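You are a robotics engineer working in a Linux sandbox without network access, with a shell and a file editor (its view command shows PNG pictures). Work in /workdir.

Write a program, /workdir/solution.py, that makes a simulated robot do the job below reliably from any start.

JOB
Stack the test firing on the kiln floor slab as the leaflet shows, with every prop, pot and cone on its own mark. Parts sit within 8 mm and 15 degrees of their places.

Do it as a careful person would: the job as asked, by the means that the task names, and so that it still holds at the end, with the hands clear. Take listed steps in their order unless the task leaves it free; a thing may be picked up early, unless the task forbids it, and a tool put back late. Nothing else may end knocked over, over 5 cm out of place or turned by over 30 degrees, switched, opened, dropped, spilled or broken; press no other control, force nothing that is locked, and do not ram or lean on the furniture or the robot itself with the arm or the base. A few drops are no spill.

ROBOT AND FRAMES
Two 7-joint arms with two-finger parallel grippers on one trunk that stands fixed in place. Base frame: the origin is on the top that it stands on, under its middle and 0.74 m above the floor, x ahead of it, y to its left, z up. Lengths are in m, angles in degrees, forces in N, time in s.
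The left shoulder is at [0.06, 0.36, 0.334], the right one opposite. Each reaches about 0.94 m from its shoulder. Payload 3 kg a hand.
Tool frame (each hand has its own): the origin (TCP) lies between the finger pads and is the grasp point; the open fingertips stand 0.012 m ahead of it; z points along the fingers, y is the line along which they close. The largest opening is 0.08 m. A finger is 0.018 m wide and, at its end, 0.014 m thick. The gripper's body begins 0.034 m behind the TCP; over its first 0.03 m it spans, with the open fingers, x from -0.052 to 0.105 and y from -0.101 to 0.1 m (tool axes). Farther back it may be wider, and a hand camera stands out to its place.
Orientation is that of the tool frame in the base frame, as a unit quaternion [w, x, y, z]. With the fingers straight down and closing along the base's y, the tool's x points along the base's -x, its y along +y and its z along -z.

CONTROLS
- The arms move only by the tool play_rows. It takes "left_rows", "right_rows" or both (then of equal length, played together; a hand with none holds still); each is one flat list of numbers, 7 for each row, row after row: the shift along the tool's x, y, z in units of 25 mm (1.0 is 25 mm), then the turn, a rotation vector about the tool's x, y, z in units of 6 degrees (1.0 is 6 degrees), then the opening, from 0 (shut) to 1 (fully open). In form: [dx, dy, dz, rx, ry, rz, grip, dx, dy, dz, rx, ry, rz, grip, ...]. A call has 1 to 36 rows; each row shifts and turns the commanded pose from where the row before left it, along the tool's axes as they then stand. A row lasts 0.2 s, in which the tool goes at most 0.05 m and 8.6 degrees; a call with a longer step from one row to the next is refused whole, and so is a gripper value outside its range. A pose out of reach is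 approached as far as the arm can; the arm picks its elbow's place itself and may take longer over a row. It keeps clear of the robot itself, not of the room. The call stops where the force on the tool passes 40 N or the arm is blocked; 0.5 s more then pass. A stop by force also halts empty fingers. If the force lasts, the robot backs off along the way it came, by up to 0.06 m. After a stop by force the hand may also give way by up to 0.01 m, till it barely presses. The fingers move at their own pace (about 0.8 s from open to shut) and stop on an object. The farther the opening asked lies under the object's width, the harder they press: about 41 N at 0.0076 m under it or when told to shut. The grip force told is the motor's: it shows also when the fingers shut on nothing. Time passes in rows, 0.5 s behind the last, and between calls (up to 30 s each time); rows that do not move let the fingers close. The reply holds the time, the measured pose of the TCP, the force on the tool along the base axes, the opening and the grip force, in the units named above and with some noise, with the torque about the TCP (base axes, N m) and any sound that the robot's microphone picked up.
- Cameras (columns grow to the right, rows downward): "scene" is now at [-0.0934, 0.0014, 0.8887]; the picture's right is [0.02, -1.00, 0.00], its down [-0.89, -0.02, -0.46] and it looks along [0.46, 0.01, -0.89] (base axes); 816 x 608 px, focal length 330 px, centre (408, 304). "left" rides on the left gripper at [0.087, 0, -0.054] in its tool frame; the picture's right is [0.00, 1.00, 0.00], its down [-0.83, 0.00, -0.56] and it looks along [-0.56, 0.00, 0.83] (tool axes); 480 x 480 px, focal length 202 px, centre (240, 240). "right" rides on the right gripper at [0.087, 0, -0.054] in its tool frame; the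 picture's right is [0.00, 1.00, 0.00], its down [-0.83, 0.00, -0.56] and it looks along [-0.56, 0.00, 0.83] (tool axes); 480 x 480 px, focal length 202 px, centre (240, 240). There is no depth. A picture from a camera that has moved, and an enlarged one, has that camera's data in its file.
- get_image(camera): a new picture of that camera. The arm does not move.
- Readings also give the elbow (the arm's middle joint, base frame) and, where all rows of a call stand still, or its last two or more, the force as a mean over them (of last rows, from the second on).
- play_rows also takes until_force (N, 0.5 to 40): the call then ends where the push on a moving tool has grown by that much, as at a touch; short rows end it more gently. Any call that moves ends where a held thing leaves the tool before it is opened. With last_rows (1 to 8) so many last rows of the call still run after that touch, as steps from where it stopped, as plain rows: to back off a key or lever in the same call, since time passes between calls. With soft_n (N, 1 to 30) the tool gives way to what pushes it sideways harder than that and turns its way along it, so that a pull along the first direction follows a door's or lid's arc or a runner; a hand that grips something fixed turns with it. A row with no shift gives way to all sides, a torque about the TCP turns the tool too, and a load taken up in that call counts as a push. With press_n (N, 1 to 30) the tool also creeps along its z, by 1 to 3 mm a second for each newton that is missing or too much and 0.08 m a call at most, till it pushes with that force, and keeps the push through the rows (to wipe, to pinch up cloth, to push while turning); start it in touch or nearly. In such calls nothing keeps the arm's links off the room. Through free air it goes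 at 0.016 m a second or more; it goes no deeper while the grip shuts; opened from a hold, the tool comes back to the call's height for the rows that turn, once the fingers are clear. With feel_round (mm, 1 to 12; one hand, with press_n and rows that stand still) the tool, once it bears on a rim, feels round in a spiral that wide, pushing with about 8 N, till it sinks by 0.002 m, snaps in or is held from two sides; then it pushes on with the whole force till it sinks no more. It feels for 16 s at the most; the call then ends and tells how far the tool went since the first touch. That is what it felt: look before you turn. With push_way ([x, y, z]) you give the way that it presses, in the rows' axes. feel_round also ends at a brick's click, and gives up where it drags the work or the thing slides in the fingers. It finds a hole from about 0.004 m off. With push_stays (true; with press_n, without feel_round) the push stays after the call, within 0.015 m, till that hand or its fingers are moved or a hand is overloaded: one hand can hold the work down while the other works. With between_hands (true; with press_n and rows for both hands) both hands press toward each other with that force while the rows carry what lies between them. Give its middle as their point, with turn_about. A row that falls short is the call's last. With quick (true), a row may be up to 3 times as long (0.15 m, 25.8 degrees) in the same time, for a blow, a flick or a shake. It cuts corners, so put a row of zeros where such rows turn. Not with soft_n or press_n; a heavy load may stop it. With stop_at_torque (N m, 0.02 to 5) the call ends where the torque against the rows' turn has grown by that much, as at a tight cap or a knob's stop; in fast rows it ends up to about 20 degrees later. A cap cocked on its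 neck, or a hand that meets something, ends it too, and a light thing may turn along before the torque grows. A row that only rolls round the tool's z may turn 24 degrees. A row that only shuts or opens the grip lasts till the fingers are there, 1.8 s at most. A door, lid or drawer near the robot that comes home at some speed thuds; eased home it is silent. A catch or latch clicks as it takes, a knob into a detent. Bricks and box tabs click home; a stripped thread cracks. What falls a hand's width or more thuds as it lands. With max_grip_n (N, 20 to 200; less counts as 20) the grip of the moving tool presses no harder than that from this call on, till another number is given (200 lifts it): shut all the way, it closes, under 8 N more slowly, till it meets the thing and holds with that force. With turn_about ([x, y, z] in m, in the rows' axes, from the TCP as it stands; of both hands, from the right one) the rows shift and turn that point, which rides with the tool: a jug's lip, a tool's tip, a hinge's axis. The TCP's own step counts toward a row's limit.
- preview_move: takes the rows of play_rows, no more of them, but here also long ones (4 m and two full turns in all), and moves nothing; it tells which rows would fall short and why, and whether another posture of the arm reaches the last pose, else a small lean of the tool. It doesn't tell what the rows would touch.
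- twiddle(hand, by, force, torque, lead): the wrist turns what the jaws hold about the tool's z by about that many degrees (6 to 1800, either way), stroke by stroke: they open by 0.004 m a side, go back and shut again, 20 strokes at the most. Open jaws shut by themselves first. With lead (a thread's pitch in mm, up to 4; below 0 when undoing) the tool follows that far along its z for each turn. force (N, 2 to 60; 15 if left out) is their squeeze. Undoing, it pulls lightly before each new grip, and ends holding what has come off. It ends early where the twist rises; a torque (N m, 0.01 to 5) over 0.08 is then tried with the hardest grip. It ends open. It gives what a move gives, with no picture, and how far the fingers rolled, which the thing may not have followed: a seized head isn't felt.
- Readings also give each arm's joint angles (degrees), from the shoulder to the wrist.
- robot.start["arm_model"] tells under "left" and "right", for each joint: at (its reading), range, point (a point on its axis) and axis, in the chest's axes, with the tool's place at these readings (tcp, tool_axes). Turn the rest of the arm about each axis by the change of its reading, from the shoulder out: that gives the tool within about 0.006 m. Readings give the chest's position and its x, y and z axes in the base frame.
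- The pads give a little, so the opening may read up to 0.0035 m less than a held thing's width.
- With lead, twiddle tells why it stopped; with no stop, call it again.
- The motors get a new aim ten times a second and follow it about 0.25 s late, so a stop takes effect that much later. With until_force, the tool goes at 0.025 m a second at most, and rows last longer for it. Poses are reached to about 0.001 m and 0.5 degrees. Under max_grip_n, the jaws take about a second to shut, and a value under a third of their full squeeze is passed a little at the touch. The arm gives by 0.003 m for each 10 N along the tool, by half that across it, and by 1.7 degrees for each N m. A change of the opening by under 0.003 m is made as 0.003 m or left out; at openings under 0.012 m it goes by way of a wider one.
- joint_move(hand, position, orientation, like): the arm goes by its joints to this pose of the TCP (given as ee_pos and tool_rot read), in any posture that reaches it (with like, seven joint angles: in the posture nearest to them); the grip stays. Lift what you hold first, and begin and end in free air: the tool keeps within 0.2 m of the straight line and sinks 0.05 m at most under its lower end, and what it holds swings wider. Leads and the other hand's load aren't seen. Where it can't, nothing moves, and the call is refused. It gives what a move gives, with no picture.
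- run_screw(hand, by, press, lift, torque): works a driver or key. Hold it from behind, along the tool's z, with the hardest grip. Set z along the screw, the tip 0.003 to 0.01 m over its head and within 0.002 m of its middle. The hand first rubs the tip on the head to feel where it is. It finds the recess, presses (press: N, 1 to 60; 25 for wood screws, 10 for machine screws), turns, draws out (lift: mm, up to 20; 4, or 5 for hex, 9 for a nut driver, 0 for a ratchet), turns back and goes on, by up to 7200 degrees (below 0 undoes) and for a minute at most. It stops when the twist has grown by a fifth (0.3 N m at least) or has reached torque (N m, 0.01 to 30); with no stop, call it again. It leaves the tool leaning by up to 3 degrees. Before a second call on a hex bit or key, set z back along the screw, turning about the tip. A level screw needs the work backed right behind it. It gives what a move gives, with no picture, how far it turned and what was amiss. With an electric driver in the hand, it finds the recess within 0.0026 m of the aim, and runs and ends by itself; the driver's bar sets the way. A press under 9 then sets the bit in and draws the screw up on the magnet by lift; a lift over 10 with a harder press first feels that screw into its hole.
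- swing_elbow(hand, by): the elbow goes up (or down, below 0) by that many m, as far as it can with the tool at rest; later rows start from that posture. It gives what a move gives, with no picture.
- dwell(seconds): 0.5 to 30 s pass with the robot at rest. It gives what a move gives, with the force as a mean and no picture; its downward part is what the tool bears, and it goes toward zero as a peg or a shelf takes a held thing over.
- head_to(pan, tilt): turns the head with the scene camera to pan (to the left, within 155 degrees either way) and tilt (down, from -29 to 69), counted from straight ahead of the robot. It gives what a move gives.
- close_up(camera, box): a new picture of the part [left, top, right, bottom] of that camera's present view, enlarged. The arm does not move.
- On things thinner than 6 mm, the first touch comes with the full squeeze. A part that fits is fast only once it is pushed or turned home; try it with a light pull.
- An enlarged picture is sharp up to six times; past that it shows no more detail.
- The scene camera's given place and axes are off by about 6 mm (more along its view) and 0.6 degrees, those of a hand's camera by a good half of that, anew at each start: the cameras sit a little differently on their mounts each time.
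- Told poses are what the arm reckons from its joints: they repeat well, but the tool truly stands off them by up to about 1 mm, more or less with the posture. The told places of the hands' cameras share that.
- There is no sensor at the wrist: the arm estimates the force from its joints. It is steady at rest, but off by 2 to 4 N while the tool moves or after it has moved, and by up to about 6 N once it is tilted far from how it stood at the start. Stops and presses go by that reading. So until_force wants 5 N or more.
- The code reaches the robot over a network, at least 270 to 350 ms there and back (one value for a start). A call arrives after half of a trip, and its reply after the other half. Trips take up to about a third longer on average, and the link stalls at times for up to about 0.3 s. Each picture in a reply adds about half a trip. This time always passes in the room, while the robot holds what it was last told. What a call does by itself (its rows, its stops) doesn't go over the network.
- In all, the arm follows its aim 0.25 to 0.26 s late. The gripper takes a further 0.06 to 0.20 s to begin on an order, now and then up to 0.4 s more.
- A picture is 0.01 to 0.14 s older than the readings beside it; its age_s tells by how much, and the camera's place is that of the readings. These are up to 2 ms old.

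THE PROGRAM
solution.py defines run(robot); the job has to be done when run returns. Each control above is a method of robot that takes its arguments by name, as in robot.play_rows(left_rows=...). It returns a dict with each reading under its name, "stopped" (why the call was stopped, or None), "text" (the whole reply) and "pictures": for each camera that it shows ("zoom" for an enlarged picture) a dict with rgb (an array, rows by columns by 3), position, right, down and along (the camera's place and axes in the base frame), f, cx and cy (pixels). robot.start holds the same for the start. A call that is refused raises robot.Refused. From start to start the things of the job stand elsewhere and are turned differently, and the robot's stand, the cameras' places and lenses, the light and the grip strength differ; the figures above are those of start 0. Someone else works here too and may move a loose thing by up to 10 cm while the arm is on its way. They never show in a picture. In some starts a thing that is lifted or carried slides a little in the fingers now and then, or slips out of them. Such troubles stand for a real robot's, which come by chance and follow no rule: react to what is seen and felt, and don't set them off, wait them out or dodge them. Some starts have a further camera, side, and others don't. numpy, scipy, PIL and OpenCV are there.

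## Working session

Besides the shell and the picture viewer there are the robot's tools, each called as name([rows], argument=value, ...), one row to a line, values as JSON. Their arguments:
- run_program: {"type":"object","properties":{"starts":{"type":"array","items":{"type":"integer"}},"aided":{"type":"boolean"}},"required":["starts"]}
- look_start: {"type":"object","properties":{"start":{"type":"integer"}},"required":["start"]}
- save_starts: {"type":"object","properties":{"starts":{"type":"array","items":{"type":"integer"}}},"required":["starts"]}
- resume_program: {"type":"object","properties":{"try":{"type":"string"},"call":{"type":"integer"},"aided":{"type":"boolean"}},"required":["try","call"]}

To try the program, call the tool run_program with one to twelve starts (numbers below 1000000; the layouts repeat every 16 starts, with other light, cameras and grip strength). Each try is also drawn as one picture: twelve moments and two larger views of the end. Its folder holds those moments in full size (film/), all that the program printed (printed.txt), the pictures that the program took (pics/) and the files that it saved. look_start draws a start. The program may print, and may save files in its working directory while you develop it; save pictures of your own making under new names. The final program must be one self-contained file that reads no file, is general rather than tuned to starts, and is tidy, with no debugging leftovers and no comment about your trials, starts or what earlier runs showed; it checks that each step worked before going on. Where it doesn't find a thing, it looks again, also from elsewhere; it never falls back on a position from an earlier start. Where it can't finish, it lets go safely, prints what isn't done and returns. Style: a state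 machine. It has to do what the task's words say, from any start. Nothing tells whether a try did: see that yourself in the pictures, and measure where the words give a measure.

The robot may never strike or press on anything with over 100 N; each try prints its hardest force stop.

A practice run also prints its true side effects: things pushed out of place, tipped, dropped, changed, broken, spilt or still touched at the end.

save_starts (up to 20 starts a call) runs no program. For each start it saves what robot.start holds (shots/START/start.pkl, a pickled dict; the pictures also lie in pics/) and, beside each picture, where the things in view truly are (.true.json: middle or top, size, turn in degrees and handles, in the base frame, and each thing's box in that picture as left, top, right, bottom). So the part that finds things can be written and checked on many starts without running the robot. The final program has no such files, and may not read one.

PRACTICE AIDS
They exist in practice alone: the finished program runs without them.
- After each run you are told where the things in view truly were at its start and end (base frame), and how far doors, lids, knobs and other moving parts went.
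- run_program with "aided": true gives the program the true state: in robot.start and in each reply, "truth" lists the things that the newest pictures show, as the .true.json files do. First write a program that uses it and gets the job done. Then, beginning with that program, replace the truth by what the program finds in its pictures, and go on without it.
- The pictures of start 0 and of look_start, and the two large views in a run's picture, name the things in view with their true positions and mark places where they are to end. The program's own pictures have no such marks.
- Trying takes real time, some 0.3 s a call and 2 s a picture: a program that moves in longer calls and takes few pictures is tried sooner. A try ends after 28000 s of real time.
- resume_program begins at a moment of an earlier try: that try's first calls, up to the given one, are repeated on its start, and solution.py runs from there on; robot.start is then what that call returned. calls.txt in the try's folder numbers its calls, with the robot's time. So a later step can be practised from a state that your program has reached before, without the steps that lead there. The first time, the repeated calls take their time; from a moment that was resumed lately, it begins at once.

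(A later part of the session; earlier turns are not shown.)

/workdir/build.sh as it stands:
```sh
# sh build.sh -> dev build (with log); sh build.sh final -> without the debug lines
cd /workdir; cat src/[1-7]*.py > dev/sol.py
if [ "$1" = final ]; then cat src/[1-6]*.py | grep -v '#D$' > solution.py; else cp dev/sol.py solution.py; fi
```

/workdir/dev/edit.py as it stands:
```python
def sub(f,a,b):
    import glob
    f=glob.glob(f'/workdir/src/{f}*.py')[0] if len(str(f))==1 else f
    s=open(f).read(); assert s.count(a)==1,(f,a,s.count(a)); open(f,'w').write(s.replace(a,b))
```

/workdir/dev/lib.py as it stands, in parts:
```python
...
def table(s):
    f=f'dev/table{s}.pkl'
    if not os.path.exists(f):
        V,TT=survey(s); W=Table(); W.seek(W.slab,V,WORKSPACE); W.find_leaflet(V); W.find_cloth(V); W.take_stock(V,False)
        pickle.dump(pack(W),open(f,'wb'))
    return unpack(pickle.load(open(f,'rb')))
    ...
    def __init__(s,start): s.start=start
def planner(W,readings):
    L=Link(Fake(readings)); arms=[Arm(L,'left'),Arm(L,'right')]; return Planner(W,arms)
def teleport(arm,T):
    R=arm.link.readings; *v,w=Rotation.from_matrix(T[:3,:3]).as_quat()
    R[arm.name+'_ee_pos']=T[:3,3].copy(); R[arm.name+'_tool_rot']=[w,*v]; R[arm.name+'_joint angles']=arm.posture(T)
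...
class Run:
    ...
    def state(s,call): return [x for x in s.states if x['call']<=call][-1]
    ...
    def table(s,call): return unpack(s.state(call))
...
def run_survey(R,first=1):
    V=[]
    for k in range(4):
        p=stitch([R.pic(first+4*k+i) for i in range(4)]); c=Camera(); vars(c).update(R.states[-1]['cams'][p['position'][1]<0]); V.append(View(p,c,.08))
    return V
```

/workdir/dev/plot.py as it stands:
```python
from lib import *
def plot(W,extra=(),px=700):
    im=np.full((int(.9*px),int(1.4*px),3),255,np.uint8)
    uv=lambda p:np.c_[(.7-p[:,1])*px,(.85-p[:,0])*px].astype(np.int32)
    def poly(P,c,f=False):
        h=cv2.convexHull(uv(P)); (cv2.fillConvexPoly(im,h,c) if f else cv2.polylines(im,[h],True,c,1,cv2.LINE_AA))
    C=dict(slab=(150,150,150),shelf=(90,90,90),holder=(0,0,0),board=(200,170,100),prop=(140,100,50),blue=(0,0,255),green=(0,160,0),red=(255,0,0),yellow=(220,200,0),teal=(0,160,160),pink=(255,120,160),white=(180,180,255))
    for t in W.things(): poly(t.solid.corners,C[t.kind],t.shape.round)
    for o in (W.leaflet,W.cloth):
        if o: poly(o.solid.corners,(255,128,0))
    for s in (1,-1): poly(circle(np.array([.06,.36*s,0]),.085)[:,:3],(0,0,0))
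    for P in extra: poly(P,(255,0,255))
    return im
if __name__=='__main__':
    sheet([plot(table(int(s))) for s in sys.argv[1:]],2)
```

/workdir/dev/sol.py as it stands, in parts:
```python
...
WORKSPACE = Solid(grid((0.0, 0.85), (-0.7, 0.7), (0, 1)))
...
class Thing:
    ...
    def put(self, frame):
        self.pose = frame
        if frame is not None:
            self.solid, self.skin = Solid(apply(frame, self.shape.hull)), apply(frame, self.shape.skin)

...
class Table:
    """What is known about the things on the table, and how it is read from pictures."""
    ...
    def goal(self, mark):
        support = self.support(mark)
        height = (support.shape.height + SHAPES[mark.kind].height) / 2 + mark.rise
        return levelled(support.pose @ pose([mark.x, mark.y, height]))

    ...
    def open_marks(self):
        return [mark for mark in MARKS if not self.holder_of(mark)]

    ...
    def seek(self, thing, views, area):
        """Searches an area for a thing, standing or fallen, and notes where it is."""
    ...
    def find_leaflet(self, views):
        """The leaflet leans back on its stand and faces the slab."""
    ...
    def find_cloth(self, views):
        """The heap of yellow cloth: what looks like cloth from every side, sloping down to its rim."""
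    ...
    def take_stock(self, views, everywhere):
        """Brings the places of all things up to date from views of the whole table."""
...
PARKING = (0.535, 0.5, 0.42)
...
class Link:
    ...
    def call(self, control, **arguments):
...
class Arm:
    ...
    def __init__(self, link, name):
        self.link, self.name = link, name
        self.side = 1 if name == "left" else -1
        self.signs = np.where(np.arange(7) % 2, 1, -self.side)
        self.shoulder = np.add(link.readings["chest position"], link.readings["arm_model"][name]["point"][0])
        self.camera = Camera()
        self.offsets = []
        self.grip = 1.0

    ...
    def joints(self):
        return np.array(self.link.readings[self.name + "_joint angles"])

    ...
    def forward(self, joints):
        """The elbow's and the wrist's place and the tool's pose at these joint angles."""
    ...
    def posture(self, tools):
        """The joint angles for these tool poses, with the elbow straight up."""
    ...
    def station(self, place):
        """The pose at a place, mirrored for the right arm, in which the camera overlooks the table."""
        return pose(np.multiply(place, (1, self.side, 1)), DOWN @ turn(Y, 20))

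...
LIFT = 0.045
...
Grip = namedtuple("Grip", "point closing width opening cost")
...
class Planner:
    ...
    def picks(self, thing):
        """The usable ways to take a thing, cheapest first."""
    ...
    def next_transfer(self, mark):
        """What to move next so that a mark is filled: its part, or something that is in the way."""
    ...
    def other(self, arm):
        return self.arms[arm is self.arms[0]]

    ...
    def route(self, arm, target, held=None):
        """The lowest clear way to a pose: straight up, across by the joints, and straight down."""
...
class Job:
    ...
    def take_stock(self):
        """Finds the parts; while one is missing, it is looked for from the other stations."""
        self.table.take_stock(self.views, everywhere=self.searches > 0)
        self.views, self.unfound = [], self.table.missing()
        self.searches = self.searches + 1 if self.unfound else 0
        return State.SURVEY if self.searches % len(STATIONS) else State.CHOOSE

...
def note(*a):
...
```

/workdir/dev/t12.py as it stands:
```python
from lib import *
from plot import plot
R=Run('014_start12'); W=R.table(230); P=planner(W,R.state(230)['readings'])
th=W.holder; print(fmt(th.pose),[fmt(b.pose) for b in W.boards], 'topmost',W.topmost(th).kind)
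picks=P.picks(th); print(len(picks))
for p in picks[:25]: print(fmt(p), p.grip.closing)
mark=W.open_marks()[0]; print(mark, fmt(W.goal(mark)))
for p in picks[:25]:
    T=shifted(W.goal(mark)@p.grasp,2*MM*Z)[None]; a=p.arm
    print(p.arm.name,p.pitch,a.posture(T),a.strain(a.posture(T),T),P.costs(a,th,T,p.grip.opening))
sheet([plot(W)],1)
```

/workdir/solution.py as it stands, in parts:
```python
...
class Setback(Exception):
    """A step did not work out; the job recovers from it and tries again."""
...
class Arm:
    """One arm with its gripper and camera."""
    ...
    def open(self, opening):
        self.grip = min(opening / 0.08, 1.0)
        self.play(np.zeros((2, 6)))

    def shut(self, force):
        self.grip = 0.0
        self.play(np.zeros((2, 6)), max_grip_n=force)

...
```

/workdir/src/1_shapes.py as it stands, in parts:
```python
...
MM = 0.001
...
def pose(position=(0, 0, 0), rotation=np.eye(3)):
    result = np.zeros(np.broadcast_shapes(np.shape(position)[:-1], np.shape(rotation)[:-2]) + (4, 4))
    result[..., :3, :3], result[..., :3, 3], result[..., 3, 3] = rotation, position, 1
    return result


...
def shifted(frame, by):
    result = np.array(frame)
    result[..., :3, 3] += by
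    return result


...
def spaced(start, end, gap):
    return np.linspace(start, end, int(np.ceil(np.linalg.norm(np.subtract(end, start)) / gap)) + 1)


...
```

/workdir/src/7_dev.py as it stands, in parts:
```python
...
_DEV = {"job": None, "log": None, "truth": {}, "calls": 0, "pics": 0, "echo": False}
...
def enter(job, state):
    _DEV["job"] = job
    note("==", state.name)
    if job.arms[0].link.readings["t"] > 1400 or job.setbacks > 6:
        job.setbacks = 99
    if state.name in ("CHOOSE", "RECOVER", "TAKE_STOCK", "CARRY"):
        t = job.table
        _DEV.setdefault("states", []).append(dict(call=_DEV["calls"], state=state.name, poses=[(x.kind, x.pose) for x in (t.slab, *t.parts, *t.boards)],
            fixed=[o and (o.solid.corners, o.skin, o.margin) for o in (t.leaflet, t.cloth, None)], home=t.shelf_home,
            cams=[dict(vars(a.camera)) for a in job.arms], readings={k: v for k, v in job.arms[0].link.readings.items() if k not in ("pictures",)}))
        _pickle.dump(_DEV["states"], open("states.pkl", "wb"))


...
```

```bash
cd /workdir && cat > dev/t13.py <<'E'
from lib import *
R=Run('014_start7'); W=R.table(289); P=planner(W,R.state(289)['readings'])
t0=time.time(); tr=P.next_transfer(W.open_marks()[0]); print(fmt(tr),time.time()-t0)
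a=tr.arm; teleport(P.other(a),P.other(a).station(PARKING)); teleport(a,shifted(tr.thing.pose@tr.grasp,LIFT*Z)); tr.thing.put(shifted(tr.thing.pose,LIFT*Z))
r=P.route(a,shifted(tr.goal@tr.grasp,LIFT*Z),tr.thing)
print(a.posture(r.start),r.joints, R.state(300)['readings']['right_joint angles'])
for j in np.linspace(a.posture(r.start),r.joints[-1],9):
    e,w,T=a.forward(j); print(j,e,w,T[:3,3],T[:3,2])
print(R.state(300)['readings']['arm_model']['right']['range'])
E
python3 dev/t13.py
```

```text
<right yellow cost 5.8 pitch 30 at [-4.0 0.0 0.0] open 44 goal (494.5 303.5 26.0 yaw93 tilt90.0@3) spot> 7.603169679641724
[62.81 52.78  0.   68.91 26.49 76.   49.38] [[ 60.5   52.29   0.    75.43 -43.1   41.96 -92.16]] [61.2, 57.4, 3.0, 68.6, 24.1, 70.9, 49.3]
[62.81 52.78  0.   68.91 26.49 76.   49.38] [ 0.2  -0.09  0.46] [0.37 0.24 0.33] [0.31 0.3  0.12] [-0.5  -0.02 -0.87]
[62.52 52.72  0.   69.73 17.79 71.75 31.69] [ 0.2  -0.09  0.46] [0.37 0.23 0.32] [0.34 0.29 0.11] [-0.36 -0.06 -0.93]
[62.23 52.66  0.   70.54  9.09 67.49 14.  ] [ 0.2  -0.09  0.46] [0.37 0.23 0.32] [0.37 0.29 0.1 ] [-0.21 -0.09 -0.97]
[61.94 52.6   0.   71.35  0.4  63.24 -3.7 ] [ 0.2  -0.09  0.46] [0.37 0.23 0.31] [0.4  0.28 0.1 ] [-0.06 -0.11 -0.99]
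[ 61.66  52.54   0.    72.17  -8.3   58.98 -21.39] [ 0.2  -0.1   0.46] [0.38 0.22 0.31] [0.43 0.28 0.1 ] [ 0.08 -0.11 -0.99]
[ 61.37  52.48   0.    72.98 -17.    54.73 -39.08] [ 0.2  -0.1   0.46] [0.38 0.22 0.31] [0.45 0.28 0.1 ] [ 0.22 -0.1  -0.97]
[ 61.08  52.42   0.    73.8  -25.7   50.47 -56.78] [ 0.21 -0.1   0.46] [0.38 0.22 0.3 ] [0.47 0.29 0.11] [ 0.34 -0.07 -0.94]
[ 60.79  52.35   0.    74.61 -34.4   46.22 -74.47] [ 0.21 -0.1   0.46] [0.38 0.21 0.3 ] [0.48 0.29 0.11] [ 0.45 -0.03 -0.89]
[ 60.5   52.29   0.    75.43 -43.1   41.96 -92.16] [ 0.21 -0.1   0.46] [0.38 0.21 0.29] [0.49 0.3  0.12] [ 0.54  0.03 -0.84]
[[-164.0, 164.0], [-99.0, 99.0], [-164.0, 164.0], [6.0, 174.0], [-164.0, 164.0], [-33.0, 179.0], [-209.0, 119.0]]
```

View /workdir/runs/014_start7/film/09_698s.png

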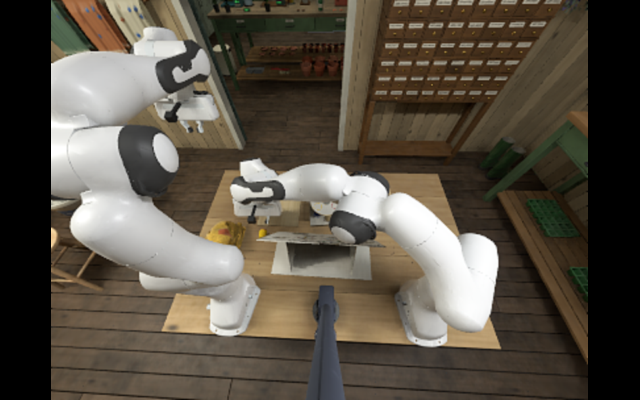

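```bash
cd /workdir && cat > dev/e1.py <<'E'
from edit import sub
sub(4,'''        """Moves by the joints, which keeps the elbow where it was planned."""
        target = self.forward(joints)[2]
        *vector, w = Rotation.from_matrix(target[:3, :3]).as_quat().tolist()
        stopped = self.link.call("joint_move", hand=self.name, position=target[:3, 3].tolist(),
                                 orientation=[w, *vector], like=joints.tolist())["stopped"]
''','''        """Moves by the joints, which keeps the elbow where it was planned; if refused, follows the same way by rows."""
        target = self.forward(joints)[2]
        *vector, w = Rotation.from_matrix(target[:3, :3]).as_quat().tolist()
        try:
            stopped = self.link.call("joint_move", hand=self.name, position=target[:3, 3].tolist(),
                                     orientation=[w, *vector], like=joints.tolist())["stopped"]
        except Setback:
            note("REFUSED", joints, self.joints)  #D
            stopped = not all(map(self.glide, self.forward(spaced(self.joints, joints, 25)[1:])[2]))
''')
sub(5,'''        flat = [Grip(np.array([0, y, z]) * MM, sign * X, 0.028, 0.038, abs(y) / 30 + 2 * (z != 3.7))
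                for y in (0, -15, 15, -32, 32) for z in (3.7, 6.5, -6.5) for sign in (-1, 1)]
''','''        # The highest grip keeps the fingertips above a board that lies close by.
        flat = [Grip(np.array([0, y, np.copysign(z, up[2])]) * MM, sign * X, 0.028, 0.038, abs(y) / 30 + cost)
                for y in (0, -15, 15, -32, 32) for z, cost in ((3.7, 0), (6.5, 2), (11.8, 4)) for sign in (-1, 1)]
''')
E
python3 dev/e1.py && sh build.sh && python3 dev/t12.py 2>&1 | head -30
```

```text
(659.6 179.4 8.0 yaw4 tilt0.0) ['(519.1 -219.6 4.5 yaw9 tilt0.0)', '(499.8 240.3 4.5 yaw0 tilt0.0)'] topmost holder
8
<left holder cost 5.7 pitch 0 at [0.0 0.0 11.8] open 38 goal None spot> [1. 0. 0.]
<left holder cost 6.2 pitch 0 at [0.0 -15.0 11.8] open 38 goal None spot> [1. 0. 0.]
<left holder cost 6.2 pitch 0 at [0.0 15.0 11.8] open 38 goal None spot> [1. 0. 0.]
<left holder cost 6.8 pitch 0 at [0.0 -32.0 11.8] open 38 goal None spot> [1. 0. 0.]
<left holder cost 6.8 pitch 0 at [0.0 32.0 11.8] open 38 goal None spot> [1. 0. 0.]
<right holder cost 7.2 pitch 0 at [0.0 -32.0 11.8] open 38 goal None spot> [-1. -0. -0.]
<left holder cost 7.2 pitch 0 at [0.0 15.0 11.8] open 38 goal None spot> [-1. -0. -0.]
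<left holder cost 7.6 pitch 0 at [0.0 32.0 11.8] open 38 goal None spot> [-1. -0. -0.]
Mark(kind='holder', support='shelf', x=0.046, y=0, rise=0) (501.4 20.1 94.4 yaw-7 tilt0.0)
left 0 [[ 37.58  21.55   0.   125.87   0.    32.58 -59.01]] [0.] [0.08]
left 0 [[ 38.89  22.54   0.   124.19   0.    33.28 -57.71]] [0.] [0.08]
left 0 [[ 36.24  20.61   0.   127.46   0.    31.93 -60.36]] [0.] [0.08]
left 0 [[ 40.32  23.71   0.   122.18   0.    34.11 -56.28]] [0.] [0.08]
left 0 [[ 34.68  19.59   0.   129.18   0.    31.23 -61.92]] [0.] [0.08]
right 0 [[ 38.51  21.85   0.   125.35  -0.    32.8  -44.89]] [0.] [0.08]
left 0 [[ 36.24  20.61   0.   127.46   0.    31.93 119.64]] [inf] [inf]
left 0 [[ 34.68  19.59   0.   129.18   0.    31.23 118.08]] [inf] [inf]
```

```bash
cd /workdir && cat > dev/t14.py <<'E'
from lib import *
import resource
rss=lambda w:print(w,resource.getrusage(resource.RUSAGE_SELF).ru_maxrss//1024,'MB',round(time.process_time()))
rss('start')
R=Run('014_start12'); V=run_survey(R); rss('views')
W=Table(); W.seek(W.slab,V,WORKSPACE); rss('slab'); W.find_leaflet(V); rss('leaflet'); W.find_cloth(V); rss('cloth'); W.take_stock(V,False); rss('stock')
P=planner(W,R.state(52)['readings']); P.next_transfer(W.open_marks()[0]); rss('plan')
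P.picks(W.shelf); rss('shelf')
E
python3 dev/t14.py; free -m; cat runs/014_start5/printed.txt | tail -5; tail -3 runs/014_start1/printed.txt; ls runs/014_start1
```

```text
start 94 MB 0
views 147 MB 1
slab 371 MB 4
leaflet 371 MB 5
cloth 420 MB 5
stock 441 MB 28
plan 442 MB 28
shelf 442 MB 29
               total        used        free      shared  buff/cache   available
Mem:            3984         362        3458          13         392        3622
Swap:              0           0           0
log.txt
pics
printed.txt
solution.py
states.pkl
```

```bash
cd /workdir && cat > dev/t14.py <<'E'
from lib import *
import resource,tracemalloc
tracemalloc.start()
def rss(w):
    print(w,resource.getrusage(resource.RUSAGE_SELF).ru_maxrss//1024,'MB',[x>>20 for x in tracemalloc.get_traced_memory()],round(time.process_time())); tracemalloc.reset_peak()
rss('start')
R=Run('014_start12'); V=run_survey(R); rss('views')
W=Table(); W.seek(W.slab,V,WORKSPACE); rss('slab'); W.find_leaflet(V); rss('leaflet'); W.find_cloth(V); rss('cloth'); W.take_stock(V,False); rss('stock')
print([(k,v.nbytes>>20) for k,v in V[0].cache.items()],V[0].size)
E
python3 dev/t14.py
```

```text
start 94 MB [0, 0] 0
views 150 MB [42, 50] 1
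slab 374 MB [229, 261] 9
leaflet 380 MB [231, 250] 10
cloth 427 MB [234, 300] 10
stock 447 MB [289, 316] 55
[('grey', 0), (0, 6), (8, 6), (4, 6), ('wood', 0), ('cloth', 0), ('clay', 0), ('teal', 0), ('pink', 0), (2, 6), ('blue', 0), ('green', 0), ('red', 0), ('yellow', 0), ('white', 0)] [948 948]
```

```bash
cd /workdir && sh build.sh && cp solution.py dev/sol_015.py
```

```text
(no output)
```

run_program(starts=[12,1,2,5,14,23,29], aided=true)

```text
start 12: the program ran to its end; ended at 548 s after 330 calls; force stops 0; side effects: none; picture: runs/015_start12/film.png
truly, at the start (base frame, m): kiln floor slab middle [0.454, 0.024, 0.009], turned 84.0 degrees; kiln prop middle [0.694, 0.079, 0.03], turned -170.0 degrees; kiln prop middle [0.592, -0.435, 0.03], turned 157.0 degrees; kiln prop middle [0.437, -0.42, 0.03], turned -75.0 degrees; round kiln shelf middle [0.478, -0.226, 0.033], turned 99.0 degrees; green bud vase middle [0.526, 0.187, 0.033], turned 129.0 degrees; blue test beaker middle [0.437, 0.381, 0.02], turned -163.0 degrees; red thumb pot middle [0.597, 0.468, 0.019], turned -160.0 degrees; yellow brush jar middle [0.411, 0.435, 0.021], turned -94.0 degrees; cone holder middle [0.66, 0.178, 0.008], turned 94.0 degrees; pink firing cone middle [0.6, 0.24, 0.037], turned 90.0 degrees; white firing cone middle [0.6, 0.295, 0.037], turned 90.0 degrees; teal firing cone middle [0.6, 0.185, 0.037], turned 90.0 degrees; test ware board middle [0.5, 0.24, 0.005], turned 90.0 degrees; kiln furniture board middle [0.519, -0.22, 0.015], turned 99.0 degrees; firing leaflet middle [0.223, 0.014, 0.133], turned 93.0 degrees
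truly, at the end (base frame, m): kiln floor slab middle [0.454, 0.024, 0.009], turned 84.0 degrees; kiln prop middle [0.399, 0.03, 0.048], turned -140.0 degrees; kiln prop middle [0.477, -0.027, 0.048], turned -129.0 degrees; kiln prop middle [0.487, 0.068, 0.048], turned -75.0 degrees; round kiln shelf middle [0.456, 0.025, 0.082], turned 84.0 degrees; green bud vase middle [0.422, -0.019, 0.042], turned 9.0 degrees; blue test beaker middle [0.433, 0.074, 0.038], turned -164.0 degrees; red thumb pot middle [0.425, -0.014, 0.105], turned -160.0 degrees; yellow brush jar middle [0.434, 0.07, 0.107], turned -168.0 degrees; cone holder middle [0.501, 0.02, 0.094], turned 83.0 degrees; pink firing cone middle [0.498, -0.01, 0.119], turned 61.0 degrees; white firing cone middle [0.501, 0.02, 0.119], turned -44.0 degrees; teal firing cone middle [0.505, 0.049, 0.119], turned 150.0 degrees
The test firing is stacked.

start 1: the program ran to its end; ended at 561 s after 355 calls; force stops 0; side effects: none; picture: runs/015_start1/film.png
truly, at the start (base frame, m): kiln floor slab middle [0.46, 0.008, 0.009], turned 81.0 degrees; kiln prop middle [0.626, -0.379, 0.03], turned 9.0 degrees; kiln prop middle [0.623, 0.041, 0.03], turned 109.0 degrees; kiln prop middle [0.67, -0.263, 0.03], turned 146.0 degrees; round kiln shelf middle [0.458, -0.24, 0.033], turned 90.0 degrees; green bud vase middle [0.277, 0.316, 0.024], turned -67.0 degrees; blue test beaker middle [0.669, 0.24, 0.02], turned 113.0 degrees; red thumb pot middle [0.64, 0.104, 0.019], turned -177.0 degrees; yellow brush jar middle [0.435, 0.32, 0.03], turned -70.0 degrees; cone holder middle [0.639, -0.056, 0.008], turned 160.0 degrees; pink firing cone middle [0.6, 0.24, 0.037], turned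 90.0 degrees; white firing cone middle [0.6, 0.295, 0.037], turned 90.0 degrees; teal firing cone middle [0.6, 0.185, 0.037], turned 90.0 degrees; test ware board middle [0.5, 0.24, 0.005], turned 90.0 degrees; kiln furniture board middle [0.5, -0.24, 0.015], turned 90.0 degrees
truly, at the end (base frame, m): kiln floor slab middle [0.46, 0.008, 0.009], turned 81.0 degrees; kiln prop middle [0.48, -0.045, 0.048], turned 53.0 degrees; kiln prop middle [0.405, 0.016, 0.048], turned -41.0 degrees; kiln prop middle [0.495, 0.051, 0.048], turned 146.0 degrees; round kiln shelf middle [0.461, 0.008, 0.082], turned 81.0 degrees; green bud vase middle [0.426, -0.034, 0.042], turned -6.0 degrees; blue test beaker middle [0.441, 0.059, 0.038], turned 128.0 degrees; red thumb pot middle [0.43, -0.03, 0.105], turned -42.0 degrees; yellow brush jar middle [0.442, 0.053, 0.107], turned -40.0 degrees; cone holder middle [0.506, 0.0, 0.094], turned 81.0 degrees; pink firing cone middle [0.501, -0.029, 0.119], turned 60.0 degrees; white firing cone middle [0.506, 0.0, 0.119], turned 44.0 degrees; teal firing cone middle [0.511, 0.03, 0.119], turned 90.0 degrees
The test firing is stacked.

start 2: the program ran to its end; ended at 645 s after 403 calls; force stops 0; side effects: none; picture: runs/015_start2/film.png
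truly, at the start (base frame, m): kiln floor slab middle [0.452, 0.016, 0.009], turned 87.0 degrees; kiln prop middle [0.677, -0.121, 0.03], turned -143.0 degrees; kiln prop middle [0.633, -0.018, 0.03], turned 106.0 degrees; kiln prop middle [0.671, -0.227, 0.03], turned -127.0 degrees; round kiln shelf middle [0.456, -0.239, 0.033], turned 91.0 degrees; green bud vase middle [0.561, 0.374, 0.024], turned 137.0 degrees; blue test beaker middle [0.573, 0.291, 0.029], turned -167.0 degrees; red thumb pot middle [0.395, 0.253, 0.028], turned -61.0 degrees; yellow brush jar middle [0.41, 0.431, 0.021], turned -84.0 degrees; cone holder middle [0.582, 0.211, 0.017], turned -90.0 degrees; pink firing cone middle [0.617, 0.233, 0.037], turned 91.0 degrees; white firing cone middle [0.616, 0.288, 0.037], turned 91.0 degrees; teal firing cone middle [0.618, 0.178, 0.037], turned 91.0 degrees; test ware board middle [0.517, 0.231, 0.005], turned 91.0 degrees; kiln furniture board middle [0.498, -0.238, 0.015], turned 91.0 degrees; yellow painting shirt middle [0.261, 0.48, 0.033], its own corners (two of the hem, then the upper outer ends) [[0.345, 0.49, 0.002], [0.275, 0.476, 0.001], [0.216, 0.578, 0.001], [0.321, 0.406, 0.001]], the middle of its top edge [0.174, 0.506, 0.002], 21% lying open
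truly, at the end (base frame, m): kiln floor slab middle [0.452, 0.016, 0.009], turned 87.0 degrees; kiln prop middle [0.481, 0.063, 0.048], turned -143.0 degrees; kiln prop middle [0.395, 0.02, 0.048], turned -45.0 degrees; kiln prop middle [0.477, -0.034, 0.048], turned -140.0 degrees; round kiln shelf middle [0.453, 0.017, 0.082], turned 87.0 degrees; green bud vase middle [0.422, -0.03, 0.042], turned -103.0 degrees; blue test beaker middle [0.426, 0.064, 0.038], turned 119.0 degrees; red thumb pot middle [0.424, -0.024, 0.105], turned 29.0 degrees; yellow brush jar middle [0.429, 0.06, 0.107], turned 112.0 degrees; cone holder middle [0.498, 0.016, 0.094], turned 87.0 degrees; pink firing cone middle [0.498, -0.014, 0.119], turned 137.0 degrees; white firing cone middle [0.498, 0.016, 0.119], turned 30.0 degrees; teal firing cone middle [0.5, 0.046, 0.119], turned 91.0 degrees
Setback: the right arm was stopped on its way
The test firing is stacked.

start 5: the program ran to its end; ended at 613 s after 368 calls; force stops 0; side effects: none; picture: runs/015_start5/film.png
truly, at the start (base frame, m): kiln floor slab middle [0.468, 0.002, 0.009], turned 79.0 degrees; kiln prop middle [0.671, -0.255, 0.03], turned 170.0 degrees; kiln prop middle [0.631, 0.078, 0.03], turned -90.0 degrees; kiln prop middle [0.653, -0.025, 0.03], turned -84.0 degrees; round kiln shelf middle [0.45, -0.249, 0.033], turned 92.0 degrees; green bud vase middle [0.435, 0.152, 0.033], turned -65.0 degrees; blue test beaker middle [0.657, -0.086, 0.02], turned 91.0 degrees; red thumb pot middle [0.343, 0.356, 0.019], turned -58.0 degrees; yellow brush jar middle [0.694, 0.134, 0.015], turned 89.0 degrees; cone holder middle [0.537, 0.181, 0.017], turned -99.0 degrees; pink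 firing cone middle [0.611, 0.234, 0.037], turned 89.0 degrees; white firing cone middle [0.612, 0.289, 0.037], turned 89.0 degrees; teal firing cone middle [0.609, 0.179, 0.037], turned 89.0 degrees; test ware board middle [0.511, 0.237, 0.005], turned 89.0 degrees; kiln furniture board middle [0.492, -0.248, 0.015], turned 92.0 degrees; yellow painting shirt middle [0.261, 0.48, 0.033], its own corners (two of the hem, then the upper outer ends) [[0.345, 0.49, 0.002], [0.275, 0.476, 0.001], [0.216, 0.578, 0.001], [0.321, 0.406, 0.001]], the middle of its top edge [0.174, 0.506, 0.002], 21% lying open
truly, at the end (base frame, m): kiln floor slab middle [0.468, 0.002, 0.009], turned 79.0 degrees; kiln prop middle [0.487, -0.052, 0.048], turned 65.0 degrees; kiln prop middle [0.413, 0.011, 0.048], turned -150.0 degrees; kiln prop middle [0.506, 0.043, 0.048], turned 6.0 degrees; round kiln shelf middle [0.47, 0.002, 0.082], turned 80.0 degrees; green bud vase middle [0.434, -0.039, 0.042], turned 100.0 degrees; blue test beaker middle [0.451, 0.052, 0.038], turned -12.0 degrees; red thumb pot middle [0.436, -0.034, 0.105], turned 167.0 degrees; yellow brush jar middle [0.452, 0.048, 0.107], turned -52.0 degrees; cone holder middle [0.516, -0.008, 0.094], turned 80.0 degrees; pink firing cone middle [0.511, -0.037, 0.119], turned 29.0 degrees; white firing cone middle [0.516, -0.008, 0.119], turned 135.0 degrees; teal firing cone middle [0.52, 0.022, 0.119], turned -166.0 degrees
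The test firing is stacked.

start 14: the program ran to its end; ended at 568 s after 335 calls; force stops 0; side effects: none; picture: runs/015_start14/film.png
truly, at the start (base frame, m): kiln floor slab middle [0.461, -0.002, 0.009], turned 84.0 degrees; kiln prop middle [0.65, 0.025, 0.03], turned 91.0 degrees; kiln prop middle [0.63, 0.079, 0.03], turned 40.0 degrees; kiln prop middle [0.388, -0.4, 0.03], turned -105.0 degrees; round kiln shelf middle [0.458, -0.24, 0.033], turned 90.0 degrees; green bud vase middle [0.666, 0.266, 0.024], turned 31.0 degrees; blue test beaker middle [0.438, 0.253, 0.029], turned 33.0 degrees; red thumb pot middle [0.555, 0.267, 0.028], turned -65.0 degrees; yellow brush jar middle [0.616, 0.334, 0.03], turned -13.0 degrees; cone holder middle [0.479, 0.395, 0.008], turned -32.0 degrees; pink firing cone middle [0.6, 0.24, 0.037], turned 90.0 degrees; white firing cone middle [0.6, 0.295, 0.037], turned 90.0 degrees; teal firing cone middle [0.6, 0.185, 0.037], turned 90.0 degrees; kiln furniture board middle [0.5, -0.24, 0.015], turned 90.0 degrees; test ware board middle [0.5, 0.24, 0.005], turned 90.0 degrees; firing leaflet middle [0.23, 0.001, 0.133], turned 91.0 degrees
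truly, at the end (base frame, m): kiln floor slab middle [0.461, -0.002, 0.009], turned 84.0 degrees; kiln prop middle [0.494, 0.043, 0.048], turned 137.0 degrees; kiln prop middle [0.406, 0.004, 0.048], turned 162.0 degrees; kiln prop middle [0.482, -0.053, 0.048], turned -106.0 degrees; round kiln shelf middle [0.462, -0.003, 0.082], turned 84.0 degrees; green bud vase middle [0.43, -0.045, 0.042], turned 170.0 degrees; blue test beaker middle [0.44, 0.047, 0.038], turned 94.0 degrees; red thumb pot middle [0.431, -0.041, 0.105], turned -64.0 degrees; yellow brush jar middle [0.44, 0.042, 0.107], turned -162.0 degrees; cone holder middle [0.507, -0.008, 0.094], turned 84.0 degrees; pink firing cone middle [0.504, -0.038, 0.119], turned 31.0 degrees; white firing cone middle [0.508, -0.009, 0.119], turned 149.0 degrees; teal firing cone middle [0.511, 0.021, 0.119], turned -75.0 degrees
The test firing is stacked.

start 23: the program ran to its end; ended at 706 s after 413 calls; force stops 0; side effects: none; picture: runs/015_start23/film.png
truly, at the start (base frame, m): kiln floor slab middle [0.45, 0.008, 0.009], turned 96.0 degrees; kiln prop middle [0.563, -0.217, 0.039], turned -71.0 degrees; kiln prop middle [0.613, -0.416, 0.03], turned -36.0 degrees; kiln prop middle [0.671, -0.272, 0.03], turned -55.0 degrees; round kiln shelf middle [0.45, -0.23, 0.033], turned 92.0 degrees; green bud vase middle [0.675, 0.286, 0.024], turned 95.0 degrees; blue test beaker middle [0.413, 0.405, 0.02], turned -132.0 degrees; red thumb pot middle [0.671, 0.177, 0.016], turned -92.0 degrees; yellow brush jar middle [0.308, 0.302, 0.015], turned -75.0 degrees; cone holder middle [0.454, 0.281, 0.017], turned -152.0 degrees; pink firing cone middle [0.59, 0.243,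 0.037], turned 90.0 degrees; white firing cone middle [0.59, 0.298, 0.037], turned 90.0 degrees; teal firing cone middle [0.59, 0.188, 0.037], turned 90.0 degrees; test ware board middle [0.49, 0.243, 0.005], turned 90.0 degrees; kiln furniture board middle [0.492, -0.228, 0.015], turned 92.0 degrees; yellow painting shirt middle [0.261, 0.48, 0.033], its own corners (two of the hem, then the upper outer ends) [[0.345, 0.489, 0.002], [0.275, 0.476, 0.001], [0.216, 0.578, 0.001], [0.321, 0.406, 0.001]], the middle of its top edge [0.174, 0.506, 0.002], 21% lying open
truly, at the end (base frame, m): kiln floor slab middle [0.45, 0.008, 0.009], turned 96.0 degrees; kiln prop middle [0.394, 0.004, 0.048], turned 168.0 degrees; kiln prop middle [0.482, -0.037, 0.048], turned -20.0 degrees; round kiln shelf middle [0.451, 0.009, 0.082], turned 96.0 degrees; green bud vase middle [0.427, -0.042, 0.042], turned 143.0 degrees; blue test beaker middle [0.417, 0.052, 0.038], turned -132.0 degrees; red thumb pot middle [0.429, -0.035, 0.105], turned -150.0 degrees; yellow brush jar middle [0.42, 0.048, 0.107], turned -112.0 degrees; cone holder middle [0.496, 0.013, 0.094], turned 96.0 degrees; pink firing cone middle [0.5, -0.017, 0.119], turned 59.0 degrees; white firing cone middle [0.496, 0.013, 0.119], turned 60.0 degrees; teal firing cone middle [0.493, 0.043, 0.119], turned 90.0 degrees
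The test firing is stacked.

start 29: the program ran to its end; ended at 687 s after 425 calls; force stops 0; side effects: none; picture: runs/015_start29/film.png
truly, at the start (base frame, m): kiln floor slab middle [0.467, -0.003, 0.009], turned 94.0 degrees; kiln prop middle [0.463, -0.386, 0.03], turned 34.0 degrees; kiln prop middle [0.664, 0.11, 0.03], turned -177.0 degrees; kiln prop middle [0.64, -0.2, 0.039], turned -150.0 degrees; round kiln shelf middle [0.474, -0.224, 0.033], turned 89.0 degrees; green bud vase middle [0.316, 0.269, 0.016], turned 84.0 degrees; blue test beaker middle [0.687, 0.201, 0.02], turned -51.0 degrees; red thumb pot middle [0.611, -0.081, 0.019], turned -110.0 degrees; yellow brush jar middle [0.514, 0.389, 0.021], turned 24.0 degrees; cone holder middle [0.449, 0.231, 0.017], turned -30.0 degrees; pink firing cone middle [0.6, 0.24, 0.037], turned 90.0 degrees; white firing cone middle [0.6, 0.295, 0.037], turned 90.0 degrees; teal firing cone middle [0.6, 0.185, 0.037], turned 90.0 degrees; test ware board middle [0.5, 0.24, 0.005], turned 90.0 degrees; kiln furniture board middle [0.516, -0.225, 0.015], turned 89.0 degrees
truly, at the end (base frame, m): kiln floor slab middle [0.467, -0.003, 0.009], turned 94.0 degrees; kiln prop middle [0.499, -0.049, 0.048], turned 34.0 degrees; kiln prop middle [0.412, -0.007, 0.048], turned 124.0 degrees; kiln prop middle [0.491, 0.048, 0.048], turned -150.0 degrees; round kiln shelf middle [0.469, -0.002, 0.082], turned 94.0 degrees; green bud vase middle [0.443, -0.051, 0.042], turned -120.0 degrees; blue test beaker middle [0.437, 0.042, 0.038], turned -36.0 degrees; red thumb pot middle [0.445, -0.046, 0.105], turned -110.0 degrees; yellow brush jar middle [0.44, 0.039, 0.107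], turned -81.0 degrees; cone holder middle [0.514, 0.0, 0.094], turned 94.0 degrees; pink firing cone middle [0.517, -0.029, 0.119], turned 59.0 degrees; white firing cone middle [0.515, 0.001, 0.119], turned 59.0 degrees; teal firing cone middle [0.512, 0.03, 0.119], turned 164.0 degrees
truly, parts that move: green mailer front wall turns from 90 (shut) to 0 (open) degrees: 0 at the start, 0 to 0 on the way, 0 at the end
Setback: the right hand was stopped on its way
The test firing is stacked.
```

```bash
cd /workdir; ls runs/015_start2 runs/015_start2/film; ls runs/015_start2/pics | tail -4; for s in 2 29; do grep -n -B6 -A32 "SETBACK" runs/015_start$s/log.txt | grep -v "swing None\|route" | cut -c1-190; echo; done; grep -h REFUSED runs/015*/log.txt
```

```text
runs/015_start2:
calls.txt
film
film.png
log.txt
pics
printed.txt
solution.py
states.pkl

runs/015_start2/film:
00_0s.png
01_25s.png
02_58s.png
03_112s.png
04_141s.png
05_176s.png
06_220s.png
07_273s.png
08_339s.png
09_425s.png
10_524s.png
11_645s.png
441_zoom.json
441_zoom.png
444_zoom.json
444_zoom.png
137-247 c147 p58 width 27.90 27.80
138-248 c149 p59 follow prop <(670.5 -228.2 74.6 yaw-0 tilt0.5) e0.84 c1.00 s0.96>  0.06 [0.0 -0.1 -0.1] ERR[-0.5 -0.2 -0.4] tilt 0
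139-248 c149 p59 == CARRY
140-248 c149 p59 delivery <right prop cost 0.1 pitch 0 at [0.0 0.0 13.0] open 38 goal (476.7 -34.2 48.0 yaw-30 tilt0.0) MARK>
142-251 c150 p59 swing stopped (right hand): the held thing left the tool; the commanded pose is now the measured one [38.1 18.5 0.0 131.4 -0.1 30.4 68.1] [30.1 23.6 -1.1 123.9 0.8 32.4 48.0
143:251 c150 p59 SETBACK the right arm was stopped on its way
144-251 c150 p59 == RECOVER
145-253 c151 p59 == INSPECT
149-264 c157 p61 == SURVEY
156-284 c173 p69 glide None [0.1 1.3 -0.3]
159-293 c185 p77 == TAKE_STOCK
160-293 c185 p77 seek prop 0.68 (586.2 -108.1 30.0 yaw-0 tilt0.0) ERR[0.2 0.9 -0.0] tilt 0
161-293 c185 p77 == CHOOSE
162-293 c185 p77 transfer <left prop cost 0.2 pitch 0 at [0.0 0.0 13.0] open 38 goal (476.7 -34.2 48.0 yaw15 tilt0.0) MARK>
163-293 c185 p77 == APPROACH
165-305 c190 p79 track prop <(585.8 -109.4 30.0 yaw0 tilt0.0) e0.91 c1.00 s1.00> [-0.4 -1.3 0.0] ERR[-0.2 -0.4 0.0] tilt 0
166-305 c190 p79 == GRASP
167-312 c192 p79 width 27.50 27.80
168-314 c194 p80 follow prop <(585.8 -110.2 74.5 yaw-0 tilt0.3) e0.83 c1.00 s0.96>  0.02 [-0.0 0.1 -0.6] ERR[-0.2 -0.2 -0.5] tilt 0
169-314 c194 p80 == CARRY
170-314 c194 p80 delivery <left prop cost 0.2 pitch 0 at [0.0 0.0 13.0] open 38 goal (476.7 -34.2 48.0 yaw15 tilt0.0) MARK>
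172-318 c196 p80 == SET_DOWN
173-318 c197 p81 follow prop <(476.6 -33.8 93.4 yaw15 tilt0.2) e0.92 c1.00 s0.96>  0.01 [0.0 0.2 0.6] ERR[-0.4 0.2 0.4] tilt 0
174-318 c198 p82 realign slab <(451.2 16.3 9.0 yaw-2 tilt0.0) e0.97 c1.00 s0.59> [0.0 0.6 0.0] ERR[-0.8 0.3 0.0] tilt 0
175-322 c200 p83 follow prop <(477.1 -33.2 52.6 yaw15 tilt0.2) e0.91 c1.00 s0.96>  -0.01 [-0.0 0.2 -0.4] ERR[0.1 -0.2 -0.4] tilt 0

156-296 c172 p64 track prop <(639.4 -200.2 39.0 yaw0 tilt0.0) e0.92 c1.00 s1.00> [0.5 -0.0 0.0] ERR[-0.6 -0.2 -0.0] tilt 0
157-296 c172 p64 == GRASP
158-303 c174 p64 width 26.60 27.80
159-305 c175 p64 glide stopped in row 5 (right hand): the held thing left the tool; the commanded pose is now the measured one [0.2 0.0 -1.1]
160:305 c175 p64 SETBACK the right hand was stopped on its way
161-305 c175 p64 == RECOVER
162-306 c176 p64 == INSPECT
166-317 c182 p66 == SURVEY
173-336 c198 p74 glide None [0.2 2.1 -0.1]
176-345 c210 p82 == TAKE_STOCK
177-345 c210 p82 seek prop 0.69 (636.3 -198.8 39.0 yaw-0 tilt0.0) ERR[-0.7 -0.8 -0.0] tilt 0
178-345 c210 p82 == CHOOSE
179-345 c210 p82 transfer <right prop cost 0.1 pitch 0 at [0.0 0.0 13.0] open 38 goal (492.1 47.4 48.0 yaw-0 tilt0.0) MARK>
180-345 c210 p82 == APPROACH
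182-357 c215 p84 track prop <(636.7 -198.6 39.2 yaw-0 tilt0.9) e0.96 c1.00 s1.00> [0.4 0.1 0.2] ERR[-0.3 -0.6 0.2] tilt 0
183-357 c215 p84 == GRASP
184-363 c217 p84 width 26.60 27.80
185-365 c219 p85 follow prop <(636.4 -198.8 84.2 yaw-0 tilt0.9) e0.87 c1.00 s0.92>  0.01 [0.0 -0.2 0.0] ERR[-0.6 -0.8 0.2] tilt 0
186-365 c219 p85 == CARRY
187-365 c219 p85 delivery <right prop cost 0.1 pitch 0 at [0.0 0.0 13.0] open 38 goal (492.1 47.4 48.0 yaw-0 tilt0.0) MARK>
189-370 c222 p85 == SET_DOWN
190-370 c223 p86 follow prop <(492.8 46.8 92.4 yaw-0 tilt0.4) e0.90 c1.00 s0.92>  0.00 [0.0 0.2 -0.2] ERR[-0.2 -0.2 0.4] tilt 1
191-370 c224 p87 realign slab <(467.5 -3.2 9.0 yaw4 tilt0.0) e0.96 c1.00 s0.59> [-0.0 -0.4 -0.0] ERR[0.5 -0.2 0.0] tilt 0
192-374 c226 p88 follow prop <(492.3 47.1 53.2 yaw-0 tilt0.2) e0.89 c1.00 s0.92>  -0.00 [0.0 -0.4 0.1] ERR[0.3 -0.9 0.2] tilt 1

498 c300 p116 REFUSED [60.6 52.3 0.0 75.3 -43.0 42.3 -91.9] [60.9 51.7 3.3 71.0 23.6 73.6 51.0]
```

```bash
cd /workdir && for d in runs/01[345]_*; do awk -v d=$d '/== APPROACH/{a=1} /== (GRASP|CHOOSE|SURVEY)/{ if(a&&$5!="GRASP") print d, $1,$2, "approach ->",$5, prev; a=0} {prev=$0}' $d/log.txt | cut -c1-230; done; grep -h -B3 "left the tool" runs/013_start19/log.txt | cut -c1-200; head -3 runs/015_start2/calls.txt
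```

```text
runs/013_start0 225 c130 approach -> CHOOSE 225 c130 p52 seek prop 0.00 None 
runs/013_start9 755 c501 approach -> CHOOSE 755 c501 p203 track prop <(488.8 -19.1 48.0 yaw30 tilt0.0) e0.90 c1.00 s1.00> [-6.3 8.9 0.2] ERR[-0.2 0.9 0.0] tilt 0
runs/014_start13 309 c147 approach -> CHOOSE 309 c147 p59 seek green 0.78 (455.8 301.0 25.9 yaw-140 tilt85.6@-146) ERR[0.8 0.0 0.9] tilt 85
runs/014_start7 390 c196 approach -> CHOOSE 390 c196 p74 seek holder 0.77 (426.9 197.0 17.0 yaw107 tilt0.0) ERR[-1.1 -0.0 -0.0] tilt 0
runs/015_start2 379 c237 approach -> CHOOSE 379 c237 p97 track holder <(581.5 211.3 17.0 yaw-180 tilt0.0) e0.97 c0.93 s1.00> [0.7 -0.8 -0.0] ERR[-0.5 0.3 -0.0] tilt 0
300 c194 p79 == CARRY
300 c194 p79 delivery <left shelf cost 0.3 pitch 0 at [44.9 -12.0 -3.3] open 69 goal (449.9 22.8 82.0 yaw-2 tilt0.0) MARK>
300 c194 p79 route left 0.12 0.00
302 c195 p79 glide stopped in row 3 (left hand): the held thing left the tool; the commanded pose is now the measured one [0.3 0.5 0.0]
1 2.3 s play_rows
2 4.3 s play_rows
3 6.9 s joint_move
```

```bash
cd /workdir && cat > src/8_drop.py <<'E'


import os as _os, re as _re
_PLANS = [dict(teal=0, pink=0.5), dict(shelf=0.35, white=0.85), dict(holder=0.5, red=0.95), dict(green=0.9, prop=0.9, yellow=0.5),
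          dict(blue=0.5, holder=0, teal=1.0), dict(shelf=0.85, pink=0), dict(prop=0.5, holder=0.95, yellow=0.8)]
_m = _re.search(r"start(\d+)", _os.getcwd())
_swing = Arm.swing_to


def _dropping(self, joints):
    job = _DEV["job"]
    if "drops" not in _DEV:
        k = int(_m[1]) if _m else int(abs(self.link.robot.start["left_ee_pos"][0]) * 1e4)
        _DEV["drops"] = dict(_PLANS[k % len(_PLANS)])
        note("DROPS", _os.getcwd(), _DEV["drops"])
    if job.origin is not None and self is job.transfer.arm and job.transfer.thing.kind in _DEV["drops"]:
        f = _DEV["drops"].pop(job.transfer.thing.kind)
        if f:
            _swing(self, self.joints + f * (joints - self.joints))
        note("DROP", job.transfer.thing.kind, f, self.tool)
        self.open(self.width + 5 * MM)
        self.shut(20)
        raise Setback("dropped on purpose")
    _swing(self, joints)


Arm.swing_to = _dropping
E
sed -i 's/> 1400 or job.setbacks > 6/> 1700 or job.setbacks > 8/' src/7_dev.py; sh build.sh; cat src/8_drop.py >> solution.py; python3 -c "import solution"
```

```text
(no output)
```

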